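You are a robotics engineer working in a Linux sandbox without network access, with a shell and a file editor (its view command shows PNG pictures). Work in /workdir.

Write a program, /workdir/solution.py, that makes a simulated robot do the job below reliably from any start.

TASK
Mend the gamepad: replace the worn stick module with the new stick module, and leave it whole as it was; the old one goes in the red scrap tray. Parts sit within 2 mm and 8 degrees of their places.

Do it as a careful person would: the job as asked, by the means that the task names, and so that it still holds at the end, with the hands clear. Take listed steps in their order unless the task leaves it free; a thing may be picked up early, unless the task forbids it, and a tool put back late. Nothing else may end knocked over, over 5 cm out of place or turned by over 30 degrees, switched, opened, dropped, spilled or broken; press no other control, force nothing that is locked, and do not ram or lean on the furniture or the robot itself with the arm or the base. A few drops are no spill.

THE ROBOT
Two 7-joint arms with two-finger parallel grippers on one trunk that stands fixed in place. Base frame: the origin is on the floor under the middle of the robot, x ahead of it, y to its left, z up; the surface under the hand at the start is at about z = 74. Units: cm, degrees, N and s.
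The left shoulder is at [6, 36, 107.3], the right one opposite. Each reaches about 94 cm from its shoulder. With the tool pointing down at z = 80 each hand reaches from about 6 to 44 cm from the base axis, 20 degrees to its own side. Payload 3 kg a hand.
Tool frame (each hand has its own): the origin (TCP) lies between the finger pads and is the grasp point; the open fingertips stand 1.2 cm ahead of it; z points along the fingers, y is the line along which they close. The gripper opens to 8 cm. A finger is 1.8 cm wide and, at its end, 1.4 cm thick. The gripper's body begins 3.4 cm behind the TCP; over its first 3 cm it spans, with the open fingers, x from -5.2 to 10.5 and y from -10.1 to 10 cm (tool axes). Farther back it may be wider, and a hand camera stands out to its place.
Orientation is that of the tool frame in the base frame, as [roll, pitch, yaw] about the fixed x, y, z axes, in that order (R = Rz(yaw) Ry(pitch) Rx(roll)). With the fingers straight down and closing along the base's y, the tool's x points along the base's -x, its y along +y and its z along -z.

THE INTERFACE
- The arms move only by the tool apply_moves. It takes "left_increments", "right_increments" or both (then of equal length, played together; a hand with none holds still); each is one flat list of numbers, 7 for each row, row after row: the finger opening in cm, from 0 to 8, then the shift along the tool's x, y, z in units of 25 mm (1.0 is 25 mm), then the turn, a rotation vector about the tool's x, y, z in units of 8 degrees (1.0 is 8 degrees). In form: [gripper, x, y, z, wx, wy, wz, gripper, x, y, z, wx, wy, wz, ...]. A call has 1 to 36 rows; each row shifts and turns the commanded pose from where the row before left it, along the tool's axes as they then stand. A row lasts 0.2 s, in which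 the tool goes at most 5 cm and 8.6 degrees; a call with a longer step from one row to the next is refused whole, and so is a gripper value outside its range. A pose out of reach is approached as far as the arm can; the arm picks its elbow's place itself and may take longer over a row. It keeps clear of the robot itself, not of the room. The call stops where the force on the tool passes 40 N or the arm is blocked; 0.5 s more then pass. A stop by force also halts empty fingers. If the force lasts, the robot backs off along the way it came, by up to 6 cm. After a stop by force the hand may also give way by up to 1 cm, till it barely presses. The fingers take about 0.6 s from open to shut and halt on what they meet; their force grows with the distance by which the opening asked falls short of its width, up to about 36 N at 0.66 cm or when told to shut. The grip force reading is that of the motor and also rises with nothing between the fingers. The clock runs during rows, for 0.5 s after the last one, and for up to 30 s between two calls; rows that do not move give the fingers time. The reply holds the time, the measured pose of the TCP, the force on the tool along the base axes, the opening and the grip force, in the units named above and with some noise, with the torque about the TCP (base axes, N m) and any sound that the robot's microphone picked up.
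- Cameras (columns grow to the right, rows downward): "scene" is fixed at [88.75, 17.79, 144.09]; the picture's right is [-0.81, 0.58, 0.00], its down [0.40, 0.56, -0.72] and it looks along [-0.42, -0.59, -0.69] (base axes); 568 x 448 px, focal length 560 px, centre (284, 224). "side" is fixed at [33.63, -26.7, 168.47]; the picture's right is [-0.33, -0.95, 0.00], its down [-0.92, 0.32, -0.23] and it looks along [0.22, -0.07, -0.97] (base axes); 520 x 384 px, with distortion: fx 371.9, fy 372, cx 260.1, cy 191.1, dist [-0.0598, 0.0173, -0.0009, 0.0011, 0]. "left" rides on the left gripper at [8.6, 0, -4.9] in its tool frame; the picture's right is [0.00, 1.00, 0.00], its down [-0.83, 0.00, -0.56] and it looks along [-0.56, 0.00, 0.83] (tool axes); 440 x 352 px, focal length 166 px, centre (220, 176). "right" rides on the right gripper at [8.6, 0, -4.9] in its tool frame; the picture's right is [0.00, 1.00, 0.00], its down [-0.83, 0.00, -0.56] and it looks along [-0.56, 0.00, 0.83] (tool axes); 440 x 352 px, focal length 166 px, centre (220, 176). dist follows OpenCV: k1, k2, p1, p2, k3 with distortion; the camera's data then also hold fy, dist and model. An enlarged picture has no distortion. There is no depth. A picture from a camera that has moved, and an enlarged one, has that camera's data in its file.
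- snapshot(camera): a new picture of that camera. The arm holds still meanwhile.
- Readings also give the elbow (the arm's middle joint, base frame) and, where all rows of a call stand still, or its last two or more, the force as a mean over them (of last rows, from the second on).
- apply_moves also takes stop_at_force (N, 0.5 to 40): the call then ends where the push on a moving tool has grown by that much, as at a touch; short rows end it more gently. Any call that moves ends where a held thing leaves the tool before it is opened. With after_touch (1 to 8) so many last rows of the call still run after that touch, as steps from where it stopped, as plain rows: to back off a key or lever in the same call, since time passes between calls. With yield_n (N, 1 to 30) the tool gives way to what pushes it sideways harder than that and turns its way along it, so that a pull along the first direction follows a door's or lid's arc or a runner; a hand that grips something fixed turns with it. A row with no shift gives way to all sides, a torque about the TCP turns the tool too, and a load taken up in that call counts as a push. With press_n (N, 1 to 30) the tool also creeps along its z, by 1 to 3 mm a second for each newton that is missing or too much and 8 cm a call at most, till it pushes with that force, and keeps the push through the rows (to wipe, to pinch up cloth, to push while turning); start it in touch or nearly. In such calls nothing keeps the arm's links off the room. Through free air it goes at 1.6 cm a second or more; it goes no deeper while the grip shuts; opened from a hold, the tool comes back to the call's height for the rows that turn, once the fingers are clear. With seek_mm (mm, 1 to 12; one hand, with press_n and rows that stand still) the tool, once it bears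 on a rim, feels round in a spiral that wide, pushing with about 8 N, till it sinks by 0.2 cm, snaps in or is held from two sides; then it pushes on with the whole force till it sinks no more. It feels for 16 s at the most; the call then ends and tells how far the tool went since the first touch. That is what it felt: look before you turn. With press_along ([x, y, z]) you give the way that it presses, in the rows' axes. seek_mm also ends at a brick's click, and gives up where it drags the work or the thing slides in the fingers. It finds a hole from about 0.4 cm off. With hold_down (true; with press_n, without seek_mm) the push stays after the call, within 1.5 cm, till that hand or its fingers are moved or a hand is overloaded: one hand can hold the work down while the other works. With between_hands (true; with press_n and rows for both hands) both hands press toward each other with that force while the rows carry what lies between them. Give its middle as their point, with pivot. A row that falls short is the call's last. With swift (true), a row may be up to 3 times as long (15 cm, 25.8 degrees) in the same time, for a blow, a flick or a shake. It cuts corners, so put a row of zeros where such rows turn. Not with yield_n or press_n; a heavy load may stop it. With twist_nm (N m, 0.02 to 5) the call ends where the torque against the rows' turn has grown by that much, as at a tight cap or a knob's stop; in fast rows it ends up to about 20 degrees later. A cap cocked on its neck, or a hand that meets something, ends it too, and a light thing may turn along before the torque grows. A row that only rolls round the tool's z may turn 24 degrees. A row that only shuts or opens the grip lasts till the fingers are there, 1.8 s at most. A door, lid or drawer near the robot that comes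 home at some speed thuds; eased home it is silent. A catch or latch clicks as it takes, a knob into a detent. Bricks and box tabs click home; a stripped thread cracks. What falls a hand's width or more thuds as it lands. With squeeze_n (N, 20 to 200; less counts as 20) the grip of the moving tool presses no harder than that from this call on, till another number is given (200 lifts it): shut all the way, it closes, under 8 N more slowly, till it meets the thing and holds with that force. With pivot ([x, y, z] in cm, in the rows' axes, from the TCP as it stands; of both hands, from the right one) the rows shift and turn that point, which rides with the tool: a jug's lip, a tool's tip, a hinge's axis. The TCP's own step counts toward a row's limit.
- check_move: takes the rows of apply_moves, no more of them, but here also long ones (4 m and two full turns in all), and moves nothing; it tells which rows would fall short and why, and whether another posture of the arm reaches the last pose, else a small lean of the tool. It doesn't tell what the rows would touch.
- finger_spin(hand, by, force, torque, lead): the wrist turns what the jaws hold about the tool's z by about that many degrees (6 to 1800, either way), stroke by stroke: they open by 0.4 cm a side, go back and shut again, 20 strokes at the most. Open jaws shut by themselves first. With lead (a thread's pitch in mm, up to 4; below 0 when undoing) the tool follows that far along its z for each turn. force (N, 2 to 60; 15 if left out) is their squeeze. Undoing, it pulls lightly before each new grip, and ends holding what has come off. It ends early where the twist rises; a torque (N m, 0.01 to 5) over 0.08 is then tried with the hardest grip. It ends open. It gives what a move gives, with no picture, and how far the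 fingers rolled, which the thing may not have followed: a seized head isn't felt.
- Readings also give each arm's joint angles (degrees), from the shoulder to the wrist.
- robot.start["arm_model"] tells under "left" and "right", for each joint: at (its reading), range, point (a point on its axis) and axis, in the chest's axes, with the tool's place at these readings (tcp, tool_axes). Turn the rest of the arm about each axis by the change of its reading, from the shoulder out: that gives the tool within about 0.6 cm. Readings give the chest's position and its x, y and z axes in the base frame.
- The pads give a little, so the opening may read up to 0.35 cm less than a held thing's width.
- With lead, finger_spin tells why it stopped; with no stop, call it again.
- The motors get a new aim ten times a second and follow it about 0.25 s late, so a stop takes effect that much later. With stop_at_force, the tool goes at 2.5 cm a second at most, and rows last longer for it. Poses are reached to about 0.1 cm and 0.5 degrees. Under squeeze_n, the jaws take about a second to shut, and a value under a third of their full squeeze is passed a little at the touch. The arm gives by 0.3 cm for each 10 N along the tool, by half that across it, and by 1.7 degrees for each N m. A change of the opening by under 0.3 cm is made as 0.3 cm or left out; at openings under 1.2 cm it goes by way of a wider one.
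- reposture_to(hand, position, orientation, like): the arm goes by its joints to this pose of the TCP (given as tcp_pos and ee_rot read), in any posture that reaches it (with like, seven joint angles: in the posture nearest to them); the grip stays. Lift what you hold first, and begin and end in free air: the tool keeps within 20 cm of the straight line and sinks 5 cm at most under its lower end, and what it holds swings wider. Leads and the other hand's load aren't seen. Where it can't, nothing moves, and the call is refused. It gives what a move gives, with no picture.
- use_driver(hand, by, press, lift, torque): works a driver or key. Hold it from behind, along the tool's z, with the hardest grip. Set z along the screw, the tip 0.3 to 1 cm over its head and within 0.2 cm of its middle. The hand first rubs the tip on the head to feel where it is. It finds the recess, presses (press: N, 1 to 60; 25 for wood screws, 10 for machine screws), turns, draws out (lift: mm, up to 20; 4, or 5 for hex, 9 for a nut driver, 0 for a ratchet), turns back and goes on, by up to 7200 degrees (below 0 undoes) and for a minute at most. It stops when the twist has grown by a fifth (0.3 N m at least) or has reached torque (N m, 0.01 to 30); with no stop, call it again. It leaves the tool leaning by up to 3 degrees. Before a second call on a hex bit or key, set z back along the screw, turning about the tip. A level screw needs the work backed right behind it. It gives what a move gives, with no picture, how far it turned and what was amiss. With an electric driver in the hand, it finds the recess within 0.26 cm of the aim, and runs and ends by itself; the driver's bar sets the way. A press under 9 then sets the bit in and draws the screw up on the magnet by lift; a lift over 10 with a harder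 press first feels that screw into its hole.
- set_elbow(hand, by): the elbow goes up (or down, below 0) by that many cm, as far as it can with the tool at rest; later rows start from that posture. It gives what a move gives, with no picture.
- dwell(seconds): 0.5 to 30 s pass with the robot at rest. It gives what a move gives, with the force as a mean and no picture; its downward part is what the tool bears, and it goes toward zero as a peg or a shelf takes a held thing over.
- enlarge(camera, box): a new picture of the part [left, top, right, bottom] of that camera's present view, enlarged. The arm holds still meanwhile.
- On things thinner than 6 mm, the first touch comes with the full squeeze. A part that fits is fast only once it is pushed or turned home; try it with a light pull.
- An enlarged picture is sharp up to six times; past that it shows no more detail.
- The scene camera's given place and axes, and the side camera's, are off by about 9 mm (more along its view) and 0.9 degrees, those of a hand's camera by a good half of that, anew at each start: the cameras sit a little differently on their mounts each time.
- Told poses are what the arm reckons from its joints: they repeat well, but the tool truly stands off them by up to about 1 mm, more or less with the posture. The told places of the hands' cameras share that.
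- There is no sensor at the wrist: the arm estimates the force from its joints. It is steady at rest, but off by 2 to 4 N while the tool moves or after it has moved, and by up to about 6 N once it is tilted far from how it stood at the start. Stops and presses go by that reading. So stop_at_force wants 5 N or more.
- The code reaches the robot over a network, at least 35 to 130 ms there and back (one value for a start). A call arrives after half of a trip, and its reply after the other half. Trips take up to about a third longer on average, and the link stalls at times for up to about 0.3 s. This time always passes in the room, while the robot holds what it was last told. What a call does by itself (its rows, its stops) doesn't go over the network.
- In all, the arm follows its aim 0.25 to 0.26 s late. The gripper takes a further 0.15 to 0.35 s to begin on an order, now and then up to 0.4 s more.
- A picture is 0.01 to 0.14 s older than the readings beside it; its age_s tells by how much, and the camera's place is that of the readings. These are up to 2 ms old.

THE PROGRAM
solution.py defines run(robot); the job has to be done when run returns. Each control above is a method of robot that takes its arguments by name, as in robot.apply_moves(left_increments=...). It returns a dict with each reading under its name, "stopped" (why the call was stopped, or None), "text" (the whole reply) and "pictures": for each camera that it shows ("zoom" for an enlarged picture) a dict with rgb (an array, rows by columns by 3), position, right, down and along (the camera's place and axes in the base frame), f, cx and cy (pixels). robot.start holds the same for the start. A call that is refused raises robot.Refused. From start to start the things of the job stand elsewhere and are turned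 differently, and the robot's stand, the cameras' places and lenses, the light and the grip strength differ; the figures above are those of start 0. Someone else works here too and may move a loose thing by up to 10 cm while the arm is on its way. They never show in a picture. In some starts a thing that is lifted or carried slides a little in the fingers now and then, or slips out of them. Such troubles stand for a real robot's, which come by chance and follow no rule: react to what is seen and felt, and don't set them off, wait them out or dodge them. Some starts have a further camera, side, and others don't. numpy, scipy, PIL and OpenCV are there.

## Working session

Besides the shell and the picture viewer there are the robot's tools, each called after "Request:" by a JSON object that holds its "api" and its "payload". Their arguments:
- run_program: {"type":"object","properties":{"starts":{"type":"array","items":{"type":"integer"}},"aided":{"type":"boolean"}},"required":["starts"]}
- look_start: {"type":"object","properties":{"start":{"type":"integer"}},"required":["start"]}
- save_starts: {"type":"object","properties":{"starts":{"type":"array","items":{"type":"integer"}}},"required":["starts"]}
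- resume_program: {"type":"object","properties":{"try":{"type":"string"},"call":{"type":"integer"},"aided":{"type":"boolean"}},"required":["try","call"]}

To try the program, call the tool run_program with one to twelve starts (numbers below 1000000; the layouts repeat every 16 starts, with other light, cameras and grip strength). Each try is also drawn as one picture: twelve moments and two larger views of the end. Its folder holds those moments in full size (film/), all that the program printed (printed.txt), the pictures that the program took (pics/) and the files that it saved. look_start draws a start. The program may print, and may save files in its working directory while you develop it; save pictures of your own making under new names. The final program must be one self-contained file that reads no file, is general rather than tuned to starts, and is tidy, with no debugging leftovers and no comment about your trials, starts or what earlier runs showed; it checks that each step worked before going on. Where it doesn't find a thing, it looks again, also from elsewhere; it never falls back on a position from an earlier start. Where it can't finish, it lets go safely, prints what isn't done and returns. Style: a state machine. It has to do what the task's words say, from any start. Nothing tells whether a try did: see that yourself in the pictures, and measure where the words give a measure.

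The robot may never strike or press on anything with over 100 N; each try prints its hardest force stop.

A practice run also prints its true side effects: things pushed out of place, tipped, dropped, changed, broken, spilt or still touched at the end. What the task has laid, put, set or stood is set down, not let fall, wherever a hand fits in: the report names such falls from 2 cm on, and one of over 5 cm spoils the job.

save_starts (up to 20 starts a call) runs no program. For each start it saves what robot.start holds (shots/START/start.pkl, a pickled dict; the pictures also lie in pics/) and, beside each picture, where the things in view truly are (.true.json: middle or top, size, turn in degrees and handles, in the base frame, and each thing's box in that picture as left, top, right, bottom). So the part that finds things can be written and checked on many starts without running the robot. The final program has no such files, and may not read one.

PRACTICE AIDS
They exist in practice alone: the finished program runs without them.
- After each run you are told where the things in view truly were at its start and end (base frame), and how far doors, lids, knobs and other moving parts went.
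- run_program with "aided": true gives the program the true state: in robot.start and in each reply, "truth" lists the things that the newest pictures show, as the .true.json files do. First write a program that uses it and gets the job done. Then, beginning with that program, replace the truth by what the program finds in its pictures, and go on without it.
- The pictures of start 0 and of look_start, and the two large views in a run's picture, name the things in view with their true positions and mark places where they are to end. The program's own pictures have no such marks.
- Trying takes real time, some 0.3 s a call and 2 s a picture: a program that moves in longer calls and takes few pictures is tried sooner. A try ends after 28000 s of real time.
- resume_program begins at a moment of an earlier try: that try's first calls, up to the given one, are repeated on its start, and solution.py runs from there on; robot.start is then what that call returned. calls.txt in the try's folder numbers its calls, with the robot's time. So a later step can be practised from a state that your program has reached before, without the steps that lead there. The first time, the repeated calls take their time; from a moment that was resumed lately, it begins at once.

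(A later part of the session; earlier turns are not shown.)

```bash
cd /workdir; wc -l dev/src/*.py dev/debug.py; cat dev/build.sh; cat dev/src/1_models.py dev/src/2_vision.py
```

```text
  249 dev/src/1_models.py
  232 dev/src/2_vision.py
   70 dev/src/3_room.py
  128 dev/src/4_hands.py
  252 dev/src/5_bench.py
  321 dev/src/6_job.py
   41 dev/debug.py
 1293 total
#!/bin/bash
# build.sh [verbosity|final]
cd /workdir; cat dev/src/[0-9]*.py > solution.py
if [ "$1" != final ]; then echo "VERBOSE=${1:-1}" >> solution.py; cat dev/debug.py >> solution.py; fi
python -c "import ast;ast.parse(open('solution.py').read())"
"""Mend the gamepad: swap its worn stick module for the new one.

The right hand does the work and looks through its own camera; the left hand holds the pad down
while a part is pulled. Every thing is a set of rounded prisms that is first found by its colours
and then fitted to the edges in a close picture. A state machine (class Job) takes the caps, the
disc, the faceplate and the worn module off, fits the new module and puts the rest back on.

Units are cm, degrees and N. Poses are 4 x 4 matrices with z up. A hand's pose has its origin at
the TCP, its y along the line on which the fingers close and its camera on the -x side.
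"""
import copy
import itertools

import cv2
import numpy as np
from scipy import ndimage
from scipy.spatial.transform import Rotation
from scipy.stats import theilslopes


class Trouble(Exception):
    """A step did not turn out as it should."""


# ------------------------------------------------------------------------------------------ poses

def pose(x=0.0, y=0.0, z=0.0, yaw=0.0, lean=0.0):
    """The pose at a point, turned by yaw; a lean above 0 tips its underside toward its x."""
    matrix = np.eye(4)
    matrix[:3, :3] = Rotation.from_euler("ZY", [yaw, -lean], degrees=True).as_matrix()
    matrix[:3, 3] = x, y, z
    return matrix


def twist(step):
    """The pose made of a shift and a rotation vector."""
    matrix = pose(*step[:3])
    matrix[:3, :3] = Rotation.from_rotvec(step[3:], degrees=True).as_matrix()
    return matrix


def turn_between(start, end):
    """The rotation vector from one pose to another, in the first one's axes."""
    return Rotation.from_matrix(start[:3, :3].T @ end[:3, :3]).as_rotvec(degrees=True)


def apart(first, second):
    return float(np.linalg.norm(first[:3, 3] - second[:3, 3]))


def raised(matrix, by):
    return pose(z=by) @ matrix


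def apply(matrix, points):
    return np.asarray(points) @ matrix[:3, :3].T + matrix[:3, 3]


def yaw_of(matrix):
    return float(np.degrees(np.arctan2(-matrix[0, 1], matrix[1, 1])))


def wrapped(angle, middle=0.0):
    return (angle - middle + 180.0) % 360.0 - 180.0 + middle


def ramp(value, low, high):
    return np.clip((value - low) / (high - low), 0.0, 1.0)


inverse = np.linalg.inv


# ----------------------------------------------------------------------------------------- shapes

class Solid:
    """An upright prism with rounded corners. Only a sharp one is exact enough to be fitted."""

    def __init__(self, colour, half, radius, low, high, at=(0, 0, 0), bevel=0.0, sharp=True):
        self.colour, self.half, self.radius = colour, np.array(half, float), radius
        self.low, self.high, self.sharp = low, high, sharp
        self.frame = pose(at[0], at[1], 0.0, at[2])
        self.owner = None
        angles = (np.arange(32) + 0.5) * np.pi / 16
        spokes = np.c_[np.cos(angles), np.sin(angles)]
        rings = [np.c_[np.sign(spokes) * (self.half - radius) + spokes * max(radius - inset, 0.0),
                       np.full(32, z)]
                 for z, inset in ((low, 0.0), (high - bevel, 0.0), (high, bevel))]
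        self.points = apply(self.frame, np.vstack(rings))

    def placed(self, matrix, owner=None, sunk=-np.inf):
        """A copy at a pose, less what is hidden in a socket of that depth."""
        other = copy.copy(self)
        other.points = apply(matrix, np.maximum(self.points, [-np.inf, -np.inf, sunk]))
        other.frame, other.owner = matrix @ self.frame, owner
        return other

    def distance(self, points):
        local = apply(inverse(self.frame), points)
        beyond = np.maximum(np.abs(local[:, :2]) - self.half + self.radius, 0.0)
        sideways = np.hypot(*beyond.T) - self.radius
        upward = np.maximum(local[:, 2] - self.high, self.low - local[:, 2])
        outside = np.hypot(np.maximum(sideways, 0.0), np.maximum(upward, 0.0))
        return outside + np.minimum(np.maximum(sideways, upward), 0.0)


def cylinder(colour, radius, low, high, at=(0, 0), **options):
    return Solid(colour, (radius, radius), radius, low, high, (*at, 0), **options)


def block(xs, ys, zs):
    """A piece of a hand, given by its extent along each axis."""
    half = np.ptp(xs) / 2, np.ptp(ys) / 2
    return Solid("hand", half, 0.0, *zs, (np.mean(xs), np.mean(ys), 0), sharp=False)


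STICKS = ((1.9, -0.9), (-1.9, -0.9))
POST = (-4.8, 0.6)
BUTTONS = ((5.75, 0.6), (4.8, 1.55), (3.85, 0.6), (4.8, -0.35))

SHELL = [Solid("dark", (7.45, 3.26), 1.29, 0.1, 2.2, bevel=0.18),
         Solid("green", (3.41, 0.71), 0.01, 2.2, 2.21, (0, 1.5, 0)),
         cylinder("grey", 0.3, 2.2, 3.8, POST, sharp=False),
         *[Solid("dark", (1.75, 3.0), 1.3, 0.0, 2.3, (5.75 * side, -5.2, 14 * side), sharp=False)
           for side in (1, -1)],
         *[Solid("grey", (1.7, 0.45), 0.1, 0.8, 2.0, (4.55 * side, 3.6, 0), sharp=False)
           for side in (1, -1)]]
PLATE = [Solid("light", (6.8, 2.7), 1.0, 0.0, 1.0, bevel=0.07),
         *[cylinder("dark", 0.43, 1.0, 1.245, at, bevel=0.05) for at in BUTTONS]]
DISC = [cylinder("grey", 1.2, 0.0, 0.88, bevel=0.05)]
CAP = [cylinder("teal", 1.04, 0.0, 0.08), cylinder("teal", 0.5, 0.0, 1.0),
       cylinder("teal", 0.94, 0.9, 1.7, bevel=0.1)]
HOLDER = [Solid("pink", (2.5, 2.5), 0.31, 0.0, 1.0, bevel=0.05)]
TRAY = [Solid("red", (4.24, 3.75), 0.81, 0.0, 2.0, bevel=0.08)]


def module(colour):
    return [Solid(colour, (1.01, 1.01), 0.08, 0.0, 1.4, bevel=0.06),
            Solid("in " + colour, (0.75, 0.75), 0.01, 1.4, 1.41),
            cylinder("stick", 0.55, 1.4, 1.8, bevel=0.2, sharp=False),
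            cylinder("stick", 0.3, 1.4, 2.8, sharp=False)]


def hand_solids(width):
    solids = [block((-2.3, 2.3), (-10.2, 10.2), (3.45, 11.0)),
              block((2.3, 5.2), (-1.7, 1.7), (4.5, 8.4)),
              block((-11.2, -2.3), (-1.5, 1.5), (4.5, 8.2)),
              block((-4.5, 4.5), (-4.5, 4.5), (11.0, 28.0)),
              block((-3.0, 3.0), (-9.3, 9.3), (12.0, 16.0))]
    return solids + finger_solids(width)


def finger_solids(width):
    return [block((-depth, depth), (side * width / 2, side * (width / 2 + thickness)), zs)
            for side in (1, -1)
            for depth, thickness, zs in ((0.95, 1.45, (-1.2, 1.0)), (1.1, 2.7, (1.0, 3.45)))]


def underside(solids):
    """Points on the solids' lower faces and upper corners, for checks of clearance."""
    clouds = []
    for solid in solids:
        xs, ys = (np.linspace(-half, half, int(half * 1.6) + 2) for half in solid.half)
        face = np.array(list(itertools.product(xs, ys, [solid.low])))
        corners = np.array(list(itertools.product(xs[[0, -1]], ys[[0, -1]], [solid.high])))
        clouds.append(apply(solid.frame, np.vstack([face, corners])))
    return np.vstack(clouds)


class Grasp:
    """A hand's pose on a thing, and the width that the fingers close on."""

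    def __init__(self, at, width):
        self.at, self.width = at, width
        self.opening = min(width + 1.7, 8.0)


class Thing:
    """A loose thing. It lies by itself, or sits at a seat of its host, or is held by a hand."""

    def __init__(self, name, shape, symmetry, grasps=()):
        self.name, self.shape, self.symmetry, self.grasps = name, shape, symmetry, grasps
        self.host, self.seat, self.sunk = None, None, 0.0
        self.riders = []

    @property
    def pose(self):
        return self.seat if self.host is None else self.host.pose @ self.seat

    @property
    def carrier(self):
        """The thing that it sits on, or else itself."""
        return self.host if isinstance(self.host, Thing) else self

    def put(self, seat, host=None, sunk=0.0):
        if self.host is not None:
            self.host.riders.remove(self)
        self.host, self.seat, self.sunk = host, seat, sunk
        if host is not None:
            host.riders.append(self)

    def solids(self, matrix=None):
        """Its solids and those of its riders, where it is or at the given pose."""
        matrix = self.pose if matrix is None else matrix
        solids = [solid.placed(matrix, self, self.sunk) for solid in self.shape]
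        for rider in self.riders:
            solids += rider.solids(matrix @ rider.seat)
        return solids


class Part(Thing):
    """A thing that snaps onto the pad. Its first grasp is the one that it is fitted with."""

    def __init__(self, name, shape, symmetry, grasps, home, entry, socket=0.0):
        super().__init__(name, shape, symmetry, grasps)
        self.home, self.entry, self.socket = home, entry, socket


def grasps_around(height, width, turns, leans=(0, 20), along=0.0):
    return [Grasp(pose(along, 0, height + 0.012 * lean, 180 + turn, lean), width)
            for lean in leans for turn in turns]


ANY_TURN = (0, 30, -30, 60, -60, 90, -90, 120, -120, 150, -150, 180)


def make_pad():
    handles = [Grasp(pose(6.05 * side, -5.6, 1.8, turn + 14 * side), 3.4)
               for turn in (90, -90) for side in (-1, 1)]
    return Thing("gamepad", SHELL, 360, grasps_around(2.2, 6.45, (0, 180), (0,)) + handles)


def make_cap(name, stick):
    return Part(name, CAP, 0, grasps_around(1.8, 1.78, ANY_TURN), pose(*stick, 3.2), 1.0)


def make_disc():
    return Part("direction disc", DISC, 0, grasps_around(1.38, 2.3, ANY_TURN), pose(*POST, 3.2), 0.6)


def make_plate():
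    grasps = [grasp for along in (0.5, -3.0, 3.0)
              for grasp in grasps_around(1.4, 5.35, (0, 180), along=along)]
    return Part("faceplate", PLATE, 360, grasps, pose(z=2.2), 2.0)


def make_module(name, stick):
    grasps = grasps_around(2.15, 1.9, (0, 90, -90, 180)) + grasps_around(3.2, 0.55, ANY_TURN, (0,))
    return Part(name, module("green"), 90, grasps, pose(*stick, 1.4), 0.8, socket=0.8)


# ----------------------------------------------------------------------------------------- vision

# The right hand's camera in that hand's frame; its columns are right, down and along.
CAMERA = np.array([[0.0, 0.827, 0.5622, -8.6],
                   [1.0, 0.0, 0.0, 0.0],
                   [0.0, 0.5622, -0.827, 4.76],
                   [0.0, 0.0, 0.0, 1.0]])

# Weights on log R, G, B whose sum falls at the outline of a solid of that colour.
CUES = {"teal": (-1, 1, 0), "light": (0, 0, 1), "dark": (0, -1, 0), "grey": (-1, 0, 0.5),
        "green": (-0.5, 1, -0.5), "brown": (1, -0.5, -0.5), "red": (1, -1, 0), "pink": (0, -1, 1),
        "in green": (0.5, -1, 0.5), "in brown": (-1, 0.5, 0.5)}

# Prior spreads of a fit: shift along x, y, z and turn about them.
ON_TABLE = (2.0, 2.0, 0.0, 0.0, 0.0, 10.0)
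MOUNT_SPREAD = (0.5, 0.5, 1.0, 0.6, 0.6, 0.6)
EDGE_NOISE = 0.08


def log_colours(rgb):
    """Redness, blueness and brightness on a log scale."""
    red, green, blue = np.moveaxis(np.log(rgb + 6.0), -1, 0)
    return np.stack([red - green, blue - green, green], -1)


def colour_masks(relative):
    """How well each pixel fits each colour, from log colours relative to the table's wood."""
    red, blue, bright = np.moveaxis(relative, -1, 0)
    neutral = ramp(blue - red, 0.17, 0.33) * ramp(red, -0.7, -0.5) * ramp(red, 0.1, -0.02)
    return {"wood": (ramp(blue - red, 0.32, 0.18) * ramp(np.abs(red), 0.26, 0.16)
                     * ramp(blue, 0.28, 0.18) * ramp(bright, -0.85, -0.6)),
            "dark": neutral * ramp(bright, -0.3, -0.55),
            "grey": neutral * ramp(bright, -0.05, -0.25),
            "light": neutral * ramp(bright, -0.5, -0.25),
            "teal": ramp(red, -0.4, -0.65) * ramp(blue, 0.0, 0.15),
            "green": ramp(red, -0.2, -0.45) * ramp(blue, 0.25, 0.1),
            "brown": ramp(red, 0.06, 0.16) * ramp(blue, 0.12, 0.0),
            "red": ramp(red, 0.3, 0.45) * ramp(blue, -0.05, 0.1),
            "pink": ramp(red, -0.08, 0.03) * ramp(red, 0.42, 0.3) * ramp(blue, 0.15, 0.28)}


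def hull_of(pixels):
    return cv2.convexHull(pixels.astype(np.float32), returnPoints=False)[:, 0]


def outward(edges):
    return np.c_[edges[:, 1], -edges[:, 0]] / (np.linalg.norm(edges, axis=1)[:, None] + 1e-9)


def within(corners, pixels, margin):
    normals = outward(np.roll(corners, -1, 0) - corners)
    return (pixels @ normals.T - (corners * normals).sum(1) < margin).all(1)


class View:
    """A picture, the pose of the hand that took it and the solids that stood in its way."""

    def __init__(self, eye, picture, hand_pose, blockers):
        self.eye, self.hand_pose, self.blockers = eye, hand_pose, blockers
        self.rgb = cv2.GaussianBlur(picture["rgb"].astype(np.float32), (0, 0), 0.8)
        self.size = np.array(self.rgb.shape[1::-1])
        self.focal = picture["f"]
        self.centre = np.array([picture["cx"], picture["cy"]]) - 0.5

    def in_camera(self, points, mount=None):
        mount = self.eye.mount if mount is None else mount
        return apply(inverse(self.hand_pose @ CAMERA @ twist(mount)), points)

    def project(self, points, mount=None):
        local = self.in_camera(points, mount)
        return self.centre + self.focal * local[..., :2] / np.maximum(local[..., 2:], 0.5)

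    def silhouette(self, solids, margin):
        mask = np.zeros(self.rgb.shape[:2], np.uint8)
        for solid in solids:
            pixels = self.project(solid.points)
            cv2.fillConvexPoly(mask, np.round(pixels[hull_of(pixels)]).astype(np.int32), 1)
        return cv2.dilate(mask, np.ones((2 * margin + 1,) * 2, np.uint8)).astype(np.float32)

    def votes(self):
        """For each colour, 1 where the picture has it, -1 where not and 0 where it is blocked."""
        clear = 1.0 - self.silhouette(self.blockers, 4)
        masks = colour_masks(log_colours(self.rgb) - self.eye.wood)
        return {colour: (2.0 * mask - 1.0) * clear for colour, mask in masks.items()}

    def from_above(self, image, xs, ys, z):
        """An image of this view, laid out on a level plane; rows follow x and columns y."""
        points = np.stack([*np.meshgrid(xs, ys, indexing="ij"), np.full((len(xs), len(ys)), z)], -1)
        pixels = self.project(points).astype(np.float32)
        return cv2.remap(image.astype(np.float32), pixels[..., 0], pixels[..., 1], cv2.INTER_LINEAR)

    def outline(self, solids, others=()):
        """Points on the solids' visible outlines, with their normals, cues and owners."""
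        everything = [*solids, *others, *self.blockers]
        pixels = [self.project(solid.points) for solid in everything]
        hulls = [hull_of(projected) for projected in pixels]
        found = []
        for solid, projected, hull in zip(solids, pixels, hulls):
            if not solid.sharp:
                continue
            following = np.roll(hull, -1)
            edges = projected[following] - projected[hull]
            lengths = np.linalg.norm(edges, axis=1)
            ends = np.cumsum(lengths)
            along = np.arange(0.0, ends[-1], max(4.0, ends[-1] / 150))
            side = np.searchsorted(ends, along, "right")
            rest = ((ends[side] - along) / lengths[side])[:, None]
            points = solid.points[hull[side]] * rest + solid.points[following[side]] * (1 - rest)
            spots = self.project(points)
            keep = ((spots > 6) & (spots < self.size - 7)).all(1)
            for other, its_pixels, its_hull in zip(everything, pixels, hulls):
                alike = other.colour == solid.colour
                taller = other.points[:, 2].max() > solid.points[:, 2].min() + 0.1
                if other is not solid and (alike or taller):
                    keep &= ~within(its_pixels[its_hull], spots, 0 if alike else 3)
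            found.append((points[keep], outward(edges)[side][keep],
                          np.tile(CUES[solid.colour], (keep.sum(), 1)),
                          np.full(keep.sum(), solid.owner)))
        return [np.concatenate(column) for column in zip(*found)]

    def edges(self, spots, normals, cues, reach):
        """How far along each normal the matching edge lies, and how clearly it shows."""
        step = max(0.5, reach / 12)
        flank = int(np.ceil(2.5 / step))
        count = int(reach / step) + 1 + flank
        offsets = np.arange(-count, count + 1) * step
        probes = (spots[:, None] + normals[:, None] * offsets[:, None]).astype(np.float32)
        colours = cv2.remap(self.rgb, probes[..., 0], probes[..., 1], cv2.INTER_LINEAR,
                            borderMode=cv2.BORDER_REPLICATE)
        level = (np.log(colours + 6.0) * cues[:, None]).sum(2)
        fall = ramp(level[:, :-2 * flank] - level[:, 2 * flank:], 0.0, 0.3)
        slope = np.linalg.norm(np.gradient(colours, axis=1), axis=2)[:, flank:-flank]
        offsets = offsets[flank:-flank]
        best = np.argmax(slope * fall * np.exp(-0.5 * (offsets / reach) ** 2), 1)
        rows, peak = np.arange(len(best)), np.clip(best, 1, len(offsets) - 2)
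        before, at, after = (slope[rows, peak + k] for k in (-1, 0, 1))
        part = np.clip(0.5 * (before - after) / np.minimum(before - 2 * at + after, -1e-3), -1, 1)
        return offsets[peak] + part * step, fall[rows, best] * (best == peak)


class Eye:
    """Finds and measures things; learns the wood's colour and how the camera sits on its mount."""

    def __init__(self):
        self.mount = np.zeros(6)
        self.wood = None

    def learn_wood(self, views, table):
        xs, ys = np.arange(44.0, 66.0), np.arange(-50.0, -5.0)
        patches = [view.from_above(view.rgb, xs, ys, table) for view in views]
        self.wood = np.median(log_colours(np.array(patches)).reshape(-1, 3), 0)

    def search(self, thing, views, xs, ys, base, ground="wood"):
        """Matches the thing's colours, as seen from above, over a grid: scores and best yaws."""
        cell = xs[1] - xs[0]
        solids = sorted(thing.solids(pose()), key=lambda solid: solid.points[:, 2].max())
        votes = [view.votes() for view in views]
        heights = {solid.colour: solid.points[:, 2].max() for solid in solids}
        colours = [colour for colour in heights if colour in votes[0]]
        maps = {}
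        for colour in (*colours, ground):
            plans = [view.from_above(vote[colour], xs, ys, base + heights.get(colour, 0.0))
                     for view, vote in zip(views, votes)]
            maps[colour] = np.sum(plans, 0) / np.maximum(np.count_nonzero(plans, 0), 1)
        radius = int((max(np.hypot(*solid.points[:, :2].T).max() for solid in solids) + 2) / cell)
        yaws = np.arange(0.0, max(thing.symmetry, 1), 6.0)
        scores = []
        for yaw in yaws:
            paint = np.zeros((2 * radius + 1,) * 2, np.uint8)
            for solid in solids:
                if solid.colour in colours:
                    top = apply(pose(yaw=yaw), solid.points[-32:])[:, 1::-1] / cell + radius
                    cv2.fillConvexPoly(paint, np.round(top * 8).astype(np.int32),
                                       colours.index(solid.colour) + 1, shift=3)
            gap = ndimage.distance_transform_edt(paint == 0) * cell
            layers = {colour: paint == k + 1 for k, colour in enumerate(colours)}
            layers[ground] = (gap > 0.6) & (gap < 1.8)
            weights = {colour: np.sqrt(layer.sum()) for colour, layer in layers.items()}
            total = sum(cv2.filter2D(maps[colour], -1, layer / weights[colour],
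                                     borderType=cv2.BORDER_CONSTANT)
                        for colour, layer in layers.items() if layer.any())
            scores.append(total / sum(weights.values()))
        return np.max(scores, 0), yaws[np.argmax(scores, 0)]

    def fit(self, thing, views, spread=ON_TABLE, axes=None, reach=0.7, others=(), calibrate=False):
        """The thing's pose that fits the edges best, and the share of each part's outline seen."""
        start = thing.pose
        axes = start if axes is None else axes
        spreads = np.r_[spread, np.array(MOUNT_SPREAD) * calibrate]
        free = np.flatnonzero(spreads)
        state = np.r_[np.zeros(6), self.mount]

        def placement(values):
            return axes @ twist(values[:6]) @ inverse(axes) @ start

        for reach in np.geomspace(reach, 0.09, 7):
            here = placement(state)
            sightings = []
            for view in views:
                points, normals, cues, owners = view.outline(thing.solids(here), others)
                if len(points):
                    scale = view.focal / view.in_camera(points)[:, 2]
                    spots = view.project(points)
                    shift, clear = view.edges(spots, normals, cues, max(2.5, reach * scale.mean()))
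                    sightings.append((view, apply(inverse(here), points), normals / scale[:, None],
                                      spots + normals * shift[:, None], clear, owners))
            if not sightings:
                return start, {}

            def misses(values):
                there = placement(values)
                return np.concatenate([
                    ((view.project(apply(there, local), values[6:]) - aims) * ways).sum(1)
                    for view, local, ways, aims, _, _ in sightings])

            clear, owners = (np.concatenate([seen[k] for seen in sightings]) for k in (4, 5))
            miss = misses(state)
            slopes = np.array([(misses(state + 0.01 * np.eye(12)[k]) - miss) / 0.01 for k in free])
            prior, step = spreads[free] ** -2.0, np.zeros(len(free))
            for _ in range(8):
                outlying = (miss + step @ slopes) / max(0.02, reach / 4)
                weighted = slopes * clear ** 2 / (1 + outlying ** 2) / EDGE_NOISE ** 2
                step = -np.linalg.solve(weighted @ slopes.T + np.diag(prior),
                                        weighted @ miss + prior * state[free])
            state[free] += step
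            self.mount = state[6:].copy()
        agrees = (clear > 0.4) & (np.abs(misses(state)) < 0.07)
        support = {owner: agrees[owners == owner].mean() for owner in set(owners)
                   if (owners == owner).sum() > 12}
        return placement(state), support
```

```bash
cd /workdir; cat dev/src/3_room.py dev/src/4_hands.py
```

```text
# ------------------------------------------------------------------------------------------- room

CELL = 0.5
GRID_X = np.arange(15.0, 105.0, CELL)
GRID_Y = np.arange(-80.0, 30.0, CELL)
LEVELS = np.arange(0.0, 28.0, CELL)
LEAFLET_LEAN = np.tan(np.radians(26.0))


class Room:
    """The fixed surroundings. A ray that reaches the table's wood runs through free space."""

    def __init__(self, views, things, table):
        self.table = table
        solids = [solid for thing in things for solid in thing.solids()]
        masks = [self.open_pixels(view, solids) for view in views]

        def seen(z):
            return np.array([view.from_above(mask, GRID_X, GRID_Y, table + z)
                             for view, mask in zip(views, masks)])

        self.edge = self.near_edge(views[0])
        profile = seen(0.0)[:, (GRID_X > self.edge + 3.0) & (GRID_X < self.edge + 35.0)].mean((0, 1))
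        rise = ndimage.gaussian_filter1d(profile, 2.0, order=1)
        self.wall = GRID_Y[np.argmax(rise * (GRID_Y < -40.0))]

        free = np.logical_or.accumulate([seen(z).max(0) > 0.5 for z in LEVELS])
        height = ndimage.grey_closing(CELL * (~free).sum(0), size=3)
        height[GRID_X < self.edge + 1.0] = 0.0
        height = np.minimum(height, self.leaflet(height))
        height[:, GRID_Y <= self.wall] = np.inf
        self.height = height
        self.space = ndimage.distance_transform_edt(LEVELS >= height[..., None], CELL) - CELL / 2
        bare = (height == 0.0) & (GRID_X > self.edge + 1.0)[:, None]
        self.bare = ndimage.distance_transform_edt(bare, CELL)

    @staticmethod
    def open_pixels(view, solids):
        """The broad patches of a picture that show wood or one of the loose things on it."""
        mask = (view.votes()["wood"] > 0.2) | (view.silhouette(solids, 3) > 0)
        patches, _ = ndimage.label(ndimage.binary_opening(mask, iterations=1))
        broad = np.bincount(patches.ravel())[patches] > 300
        return (patches > 0) & broad & (view.silhouette(view.blockers, 4) == 0)

    def near_edge(self, view):
        """The table's edge toward the robot: the farthest step in colour that runs right across."""
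        xs = np.arange(GRID_X[0], 55.0, 0.25)
        plan = np.log(view.from_above(view.rgb, xs, np.arange(-52.0, -5.0, 0.5), self.table) + 6.0)
        steps = np.percentile(np.abs(plan[3:] - plan[:-3]).sum(2), 35, axis=1)
        return xs[np.flatnonzero(steps >= min(0.42, steps.max()))[-1]]

    def leaflet(self, height):
        """A bound on the height beyond the foot of the leaflet, which leans back from it."""
        span = (GRID_Y > self.wall + 8.0) & (GRID_Y < self.wall + 42.0)
        tall = (height > 3.0) & (GRID_X > self.edge + 30.0)[:, None]
        slope, foot = theilslopes(GRID_X[np.argmax(tall[:, span], 0)], GRID_Y[span])[:2]
        beyond = GRID_X[:, None] - (foot - CELL + slope * GRID_Y)
        return np.where((beyond > 0.0) & (GRID_Y < self.wall + 49.0), beyond / LEAFLET_LEAN, np.inf)

    def clearance(self, points):
        index = (points - [GRID_X[0], GRID_Y[0], self.table]) / CELL
        found = ndimage.map_coordinates(self.space, index.T, order=1, mode="nearest")
        return np.where(points[:, 2] > self.table + LEVELS[-1] + 2.0, points[:, 1] - self.wall, found)

    def bare_around(self, points):
        """How far the bare table top reaches around each point."""
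        index = (points[:, :2] - [GRID_X[0], GRID_Y[0]]) / CELL
        return ndimage.map_coordinates(self.bare, index.T, order=1)


# ------------------------------------------------------------------------------------------ hands

TO_TOOL = np.array([-1.0, 1.0, -1.0])
FINGERTIP = 1.2
GUARD = 7.0
SQUEEZE = 36.0


class Link:
    """Calls the robot, and keeps its newest readings and the sounds that it heard."""

    def __init__(self, robot):
        self.robot, self.readings, self.sounds = robot, dict(robot.start), ""

    def call(self, control, **arguments):
        try:
            reply = getattr(self.robot, control)(**arguments)
        except self.robot.Refused as refusal:
            raise Trouble(f"{control} was refused: {refusal}") from None
        self.readings.update(reply)
        self.sounds += " ".join(line for line in reply["text"].split("\n") if line.startswith("heard"))
        return reply


class Hand:
    def __init__(self, link, side, middle_yaw):
        self.link, self.side, self.middle_yaw = link, side, middle_yaw
        self.shoulder = np.array([6.0, 36.0 if side == "left" else -36.0, 107.3])
        self.opening = self.width
        self.riders = []

    def reading(self, name):
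        return self.link.readings[f"{self.side}_{name}"]

    @property
    def pose(self):
        matrix = pose(*self.reading("tcp_pos"))
        turn = Rotation.from_euler("xyz", self.reading("ee_rot"), degrees=True)
        matrix[:3, :3] = turn.as_matrix() * TO_TOOL
        return matrix

    @property
    def width(self):
        return self.reading("width")

    @property
    def load(self):
        return self.riders[0] if self.riders else None

    def solids(self):
        return [solid.placed(self.pose) for solid in hand_solids(self.width)]

    def cloud(self):
        """Points of the hand and of its load, in the hand's frame."""
        load = self.load.solids(self.load.seat) if self.load else []
        return underside(hand_solids(self.width) + load)

    def yaw(self, matrix):
        """A pose's yaw within the one full turn that this hand keeps to."""
        return wrapped(yaw_of(matrix), self.middle_yaw)

    def reaches(self, matrix, spare=0.0):
        ahead, aside, up = apply(matrix, [0.0, 0.0, 20.7]) - self.shoulder
        stretch = np.hypot(np.hypot(ahead, aside) - 8.8, up)
        roll = self.yaw(matrix) - np.degrees(np.arctan2(aside, ahead))
        return 24.0 + spare < stretch < 69.5 - spare and -100.0 < roll < 185.0

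    def path(self, start, end, step, turn=7.5):
        """Evenly spaced poses from start to end."""
        ends = np.array([[*matrix[:3, 3], self.yaw(matrix),
                          *turn_between(pose(yaw=yaw_of(matrix)), matrix)] for matrix in (start, end)])
        change = ends[1] - ends[0]
        turning = abs(change[3]) + np.linalg.norm(change[4:])
        count = int(max(apart(start, end) / step, turning / turn)) + 1
        return [pose(*at[:4]) @ twist([0, 0, 0, *at[4:]]) for at in np.linspace(*ends, count + 1)]

    def rows(self, poses):
        return [[self.opening, *(apply(inverse(start), end[:3, 3]) * TO_TOOL / 2.5),
                 *(turn_between(start, end) * TO_TOOL / 8.0)] for start, end in zip(poses, poses[1:])]

    def play(self, rows, **options):
        """Runs the rows; returns why they were stopped, if they were."""
        for first in range(0, len(rows), 36):
            numbers = [float(number) for row in rows[first:first + 36] for number in row]
            reply = self.link.call("apply_moves", **{f"{self.side}_increments": numbers}, **options)
            if reply["stopped"]:
                return reply["stopped"]
        return None

    def stay(self, count, **options):
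        return self.play([[self.opening, 0, 0, 0, 0, 0, 0]] * count, **options)

    def slide(self, goal, step, **options):
        return self.play(self.rows(self.path(self.pose, goal, step)), **options)

    def move(self, goal, step=3.5, **options):
        """A straight move that has to arrive."""
        for _ in range(3):
            stopped = self.slide(goal, step, **options)
            if stopped:
                raise Trouble(f"the {self.side} hand was stopped: {stopped}")
            if apart(self.pose, goal) < 0.3 and np.linalg.norm(turn_between(self.pose, goal)) < 1.5:
                return
        raise Trouble(f"the {self.side} hand fell short")

    def settle(self, goal):
        """Corrects the pose until the readings agree closely with the goal."""
        for _ in range(5):
            miss = np.linalg.norm((self.pose - goal)[:2, 3])
            if miss < 0.025 and np.linalg.norm(turn_between(self.pose, goal)) < 0.25:
                return
            self.play(self.rows([self.pose, raised(goal, 0.35), goal]))

    def touch(self, goal, step=0.12):
        """Creeps toward the goal; tells whether something stopped it."""
        return bool(self.slide(goal, step, stop_at_force=GUARD))

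    def press(self, force, count, **options):
        """Pushes straight down."""
        down = -self.pose[2, :3] * TO_TOOL
        return self.stay(count, press_n=force, press_along=down.tolist(), **options)

    def set_opening(self, opening):
        if abs(opening - self.opening) > 0.05:
            self.opening = opening
            self.stay(7, squeeze_n=SQUEEZE)
```

```bash
cd /workdir; cat dev/src/5_bench.py; cat dev/debug.py
```

```text
# ------------------------------------------------------------------------------------------ bench

HOVER = 3.5
HIGH = 34.0
PICTURE = np.array([440.0, 352.0])
IN_HAND = (0.15, 0.05, 0.15, 1.0, 3.0, 1.0)


def camera_at(x, y, z, yaw, lean):
    """The pose of the hand that puts its camera at this point."""
    return pose(x, y, z, yaw, lean) @ pose(*-CAMERA[:3, 3])


class Bench:
    """What is known of the table and the things on it, and the skills that work on them."""

    def __init__(self, robot):
        self.link = Link(robot)
        self.left, self.right = Hand(self.link, "left", -20.0), Hand(self.link, "right", 45.0)
        self.eye, self.room, self.table = Eye(), None, 74.0
        self.things, self.grasp = [], None
        self.lens = robot.start["pictures"]["right"]

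    def lying(self, besides=()):
        """The things that lie on the table by themselves."""
        return [thing for thing in self.things
                if thing.host is None and thing.seat is not None and thing not in besides]

    # Looking

    def view(self, picture):
        blockers = self.right.solids()
        blockers = blockers[:1] + blockers[-4:]
        if apart(self.left.pose, self.right.pose) < 25.0:
            blockers += self.left.solids()
        return View(self.eye, picture, self.right.pose, blockers)

    def wide_view(self):
        return self.view(self.link.call("snapshot", camera="right")["pictures"]["right"])

    def close_view(self, solids, margin):
        """An enlarged picture of the solids and a margin around them."""
        points = np.vstack([solid.points for solid in solids])
        whole = self.view(self.lens)
        pixels = whole.project(points)
        border = margin * whole.focal / whole.in_camera(points.mean(0))[2]
        low, high = np.clip([pixels.min(0) - border, pixels.max(0) + border], 0.0, PICTURE)
        size = PICTURE * np.clip(((high - low) / PICTURE).max(), 1 / 6, 0.99)
        corner = np.clip((low + high - size) / 2, 0.0, PICTURE - size)
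        box = [*corner.tolist(), *(corner + size).tolist()]
        return self.view(self.link.call("enlarge", camera="right", box=box)["pictures"]["zoom"])

    def in_the_way(self, thing):
        others = self.lying([thing]) + [load for load in self.right.riders if load is not thing]
        return [solid for other in others for solid in other.solids()]

    def measure(self, thing, view, reach=0.7):
        """Fits the thing to the view and, if it shows there, keeps its pose."""
        found, support = self.eye.fit(thing, [view], reach=reach, others=self.in_the_way(thing))
        if support and support.get(thing, 1.0) > 0.55 and np.mean(list(support.values())) > 0.55:
            thing.put(found)
            return support
        return {}

    def search_near(self, thing, view, radius):
        """Matches the thing's colours around its last place, then fits it."""
        before = thing.pose
        extent = max(np.hypot(*solid.points[:, :2].T).max() for solid in thing.solids(pose()))
        cell = 0.2 if extent > 3.0 else 0.1
        span = np.arange(-radius - extent - 2.0, radius + extent + 2.0, cell)
        xs, ys = before[0, 3] + span, before[1, 3] + span
        scores, yaws = self.eye.search(thing, [view], xs, ys, self.table)
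        scores[np.hypot(span[:, None], span) > radius] = -1.0
        self.propose(thing, scores, yaws, xs, ys)
        support = self.measure(thing, view)
        if not support:
            thing.put(before)
        return support

    def propose(self, thing, scores, yaws, xs, ys):
        """Puts the thing at the best score, turned as little as its symmetry allows."""
        row, column = np.unravel_index(np.argmax(scores), scores.shape)
        yaw = -90.0 if thing.seat is None else yaw_of(thing.pose)
        if thing.symmetry:
            yaw += (yaws[row, column] - yaw + thing.symmetry / 2) % thing.symmetry - thing.symmetry / 2
        thing.put(pose(xs[row], ys[column], self.table, yaw))

    def look(self, thing):
        """Measures a thing that lies near the hand; gives the view and the support of its parts."""
        view = self.close_view(thing.solids(), 1.2)
        support = self.measure(thing, view) or self.search_near(thing, view, 2.5)
        if not support:
            raise Trouble(f"the {thing.name} is not where it was")
        return view, support

    def find(self, thing, view):
        """Looks for the thing all over a wide view, and checks what it finds by enlarging it."""
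        xs, ys = np.arange(self.room.edge - 3.0, 96.0, 1 / 3), np.arange(self.room.wall, 15.0, 1 / 3)
        scores, yaws = self.eye.search(thing, [view], xs, ys, self.table)
        before = thing.pose
        distance = np.hypot(xs[:, None] - before[0, 3], ys - before[1, 3])
        if scores[distance < 0.7].max(initial=0.0) > max(0.3, scores[distance < 3.0].max(initial=0.0) - 0.03):
            return True
        for other in self.lying([thing]):
            if other.shape is thing.shape:
                scores[np.hypot(xs[:, None] - other.pose[0, 3], ys - other.pose[1, 3]) < 1.5] = -1.0
        scores -= 0.005 * distance
        for _ in range(3):
            self.propose(thing, scores, yaws, xs, ys)
            x, y = thing.pose[:2, 3]
            if self.search_near(thing, self.close_view(thing.solids(), 2.0), 2.0):
                return True
            thing.put(before)
            scores[np.hypot(xs[:, None] - x, ys - y) < 3.0] = -1.0
        return False

    def look_over(self):
        """Looks from above, and from other sides if need be, until every thing is accounted for."""
        missing = self.lying()
        x, y, z = self.room.edge + 26.0, self.room.wall + 30.0, self.table + 42.0
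        for vantage in ((x, y + 5.0, z, 90, -25), (x + 6.0, y, z, 0, -25), (x - 4.0, y + 12.0, z, 30, -20)):
            self.right.set_opening(8.0)
            self.travel(self.right, camera_at(*vantage))
            view = self.wide_view()
            missing = [thing for thing in missing if not self.find(thing, view)]
            if not missing:
                return
        raise Trouble(f"the {missing[0].name} is nowhere to be seen")

    def check_load(self):
        """Measures how the load sits in the fingers."""
        hand, load = self.right, self.right.load
        if abs(hand.width - self.grasp.width) > 0.35:
            raise Trouble(f"the {load.name} is no longer in the fingers")
        view = self.close_view(load.solids(), 0.8)
        found, support = self.eye.fit(load, [view], IN_HAND, hand.pose, reach=0.5)
        if support.get(load, 0.0) < 0.5:
            raise Trouble(f"the {load.name} has shifted in the fingers")
        load.put(inverse(hand.pose) @ found, hand)

    # Moving

    def clearance(self, cloud, poses, besides=()):
        """How near the cloud comes, at these poses, to the room and to the loose things."""
        points = np.vstack([apply(matrix, cloud) for matrix in poses])
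        low = points[points[:, 2] < self.table + 8.0]
        gaps = [solid.distance(low).min(initial=9.0)
                for thing in self.lying(besides) for solid in thing.solids()]
        return np.array([self.room.clearance(points).min(), min(gaps, default=9.0)])

    def travel(self, hand, goal):
        """Goes up as far as the way demands, across, and down to the goal."""
        start, cloud = hand.pose, hand.cloud()
        wanted = np.array([1.5, 0.6 if hand.load else 1.0])
        lowest = max(start[2, 3], goal[2, 3])
        routes = []
        for lift in (0.0, 0.5, 1.0, 2.0, 3.0, 4.5, 7.0, 12.0, 20.0, 30.0):
            top = min(lowest + lift, max(lowest, self.table + HIGH))
            first, last = raised(start, top - start[2, 3]), raised(goal, top - goal[2, 3])
            wanted[0] = min(1.5, self.clearance(cloud, [first, last])[0] - 0.2)
            middle = np.array([self.room.edge + 22.0, self.room.wall + 27.0, top])
            for stops in ((), (last[:3, 3],), (first[:3, 3],), (middle,)):
                turns = [np.c_[matrix[:, :3], [*stop, 1.0]] for stop in stops for matrix in (first, last)]
                corners = [first, *turns, last]
                poses = [matrix for leg in zip(corners, corners[1:]) for matrix in hand.path(*leg, 1.0, 5.0)]
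                spare = (self.clearance(cloud, poses) - wanted).min()
                routes.append((spare, corners))
                if spare >= 0.0:
                    break
            if spare >= 0.0:
                break
        spare, corners = max(routes, key=lambda route: route[0])
        options = {} if spare >= 0.0 else {"stop_at_force": GUARD}
        for corner in [*corners, goal]:
            if apart(hand.pose, corner) > 0.25 or np.linalg.norm(turn_between(hand.pose, corner)) > 1.0:
                hand.move(corner, 2.0 if hand.load else 3.5, **options)

    def spare_room(self, thing, grasp, place):
        """The clearance that is left over when the right hand has the thing, at that place."""
        at = place @ grasp.at
        if not self.right.reaches(at):
            return -9.0
        cloud = underside(hand_solids(grasp.opening))
        return (self.clearance(cloud, [at, raised(at, HOVER)], [thing.carrier]) - [1.0, 0.4]).min()

    def best_grasp(self, thing, places):
        """The first grasp with room to spare at all the places, or else the roomiest one."""
        spares = []
        for grasp in thing.grasps:
            spares.append(min(self.spare_room(thing, grasp, place) for place in places))
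            if spares[-1] > 0.0:
                break
        if max(spares) < -1.0:
            raise Trouble(f"the hand has no room at the {thing.name}")
        return thing.grasps[int(np.argmax(spares))]

    def spots(self, thing, yaws, margin, gap):
        """Places on bare wood for the thing, a gap away from the others; the nearest come first."""
        outline = np.vstack([solid.points[:32:2] for solid in thing.shape if solid.low < 1.0])
        grid = np.array(list(itertools.product(GRID_X[::3], GRID_Y[::3], [self.table + 0.5])))
        grid = grid[self.room.bare_around(grid) > margin]
        others = [solid.placed(other.pose) for other in self.lying([thing])
                  for solid in other.shape if solid.low < 1.0]
        found = []
        for yaw in yaws:
            points = (grid[:, None] + apply(pose(yaw=yaw), outline) * [1, 1, 0]).reshape(-1, 3)
            spare = self.room.bare_around(points) - margin
            for solid in others:
                spare = np.minimum(spare, solid.distance(points) - gap)
            found += [pose(x, y, self.table, yaw)
                      for x, y, _ in grid[spare.reshape(len(grid), -1).min(1) > 0.0]]
        now = thing.pose
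        return sorted(found, key=lambda spot: apart(spot, now) + 0.08 * abs(wrapped(yaw_of(spot) - yaw_of(now))))

    # Handling

    def approach(self, thing, grasp):
        """Brings the open hand over the thing and measures it from there."""
        self.right.set_opening(grasp.opening)
        self.travel(self.right, raised(thing.pose @ grasp.at, HOVER))
        return self.look(thing.carrier)

    def grip(self, thing, grasp):
        hand, at = self.right, thing.pose @ grasp.at
        hand.move(raised(at, HOVER - 0.7), 1.0)
        hand.settle(raised(at, HOVER - 0.7))
        hand.move(at, 0.4, stop_at_force=GUARD)
        hand.set_opening(0.0)
        if abs(hand.width - grasp.width) > 0.3:
            raise Trouble(f"the fingers did not close on the {thing.name}")
        self.grasp = grasp

    def take(self, thing):
        thing.put(inverse(self.right.pose) @ thing.pose, self.right)

    def let_go(self):
        hand = self.right
        hand.set_opening(self.grasp.opening - 0.3)
        hand.move(raised(hand.pose, HOVER), 1.0)

    def set_down(self, place):
        """Carries the load to the place, lowers it until it stands and lets go."""
        hand, load = self.right, self.right.load
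        at = place @ inverse(load.seat)
        self.travel(hand, raised(at, max(0.8, hand.pose[2, 3] - at[2, 3])))
        hand.move(raised(at, 0.7), 0.4, stop_at_force=GUARD)
        hand.touch(raised(at, -0.1))
        rest = load.pose
        load.put(pose(*rest[:2, 3], place[2, 3], yaw_of(rest)))
        self.let_go()


# ---- debug tail
import time as _t
np.set_printoptions(precision=2,suppress=True,linewidth=220)
_S=dict(n=0,job=None,elbow=99,truth=None,calls=0)
def _p(T): return '(%.2f %.2f %.2f y%.1f t%.1f)'%(*T[:3,3],yaw_of(T),np.degrees(np.arccos(min(1,T[2,2]))))
def _log(*a): print('  ',*a)
_call=Link.call
def _call2(self,control,**k):
    r=_call(self,control,**k); j=_S['job']; _S['calls']+=1
    if r.get('truth'): _S['truth']=r['truth']
    if j and j.room is not None: _S['elbow']=min(_S['elbow'],self.readings['right_elbow'][1]-j.room.wall)
    if control=='apply_moves':
        side='left' if 'left_increments' in k else 'right'
        h=[l for l in r['text'].split('\n') if not l.startswith(('left_','right_','chest','clock','left j','right j','stops so'))]
        if VERBOSE>1 or ((h or 'press_n' in k) and VERBOSE):
            _log('#%d'%_S['calls'],side[0],r[side+'_tcp_pos'],r[side+'_ee_rot'],'F',r[side+'_force'],'w',r[side+'_width'],{a:b for a,b in k.items() if a in('press_n','seek_mm')},' | '.join(h)[:230])
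    return r
Link.call=_call2
_fit=Eye.fit
def _fit2(self,thing,views,*a,**k):
    T0=thing.pose; T,sup=_fit(self,thing,views,*a,**k)
    if k.get('reach')==0.1: return T,sup
    _S['n']+=1; v=views[-1]; im=np.clip(v.rgb*1.2,0,255).astype('u1').copy()
    try:
        for p in v.project(v.outline(thing.solids(T),k.get('others',()))[0]): cv2.circle(im,(int(round(p[0])),int(round(p[1]))),0,(0,255,0),-1)
    except Exception as e: pass
    cv2.imwrite('f%03d_%s.jpg'%(_S['n'],thing.name.replace(' ','_')),im[...,::-1])
    d=inverse(T0)@T
    if VERBOSE: _log('f%d'%_S['n'],'HAND' if isinstance(thing.host,Hand) else 'fit',thing.name,_p(T),'d',d[:3,3],turn_between(T0,T).round(1),' '.join('%s %.2f'%(o.name[:5],s) for o,s in sup.items()),self.mount if k.get('calibrate') else '')
    return T,sup
Eye.fit=_fit2
def _wrap(name):
    f=getattr(Job,name)
    def g(self):
        _S['job']=self
        if name!='choose' or VERBOSE: print('>',name,self.part.name if self.part else '','#%d'%_S['calls'],'t%.0f'%self.link.readings['clock'],'elb %.0f'%_S['elbow'])
        return f(self)
    g.__name__=name; setattr(Job,name,g)
for _n in 'survey feel_table calibrate choose move_pad return_pad tell_worn take_off park scrap take_up fit inspect recover give_up'.split(): _wrap(_n)
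```

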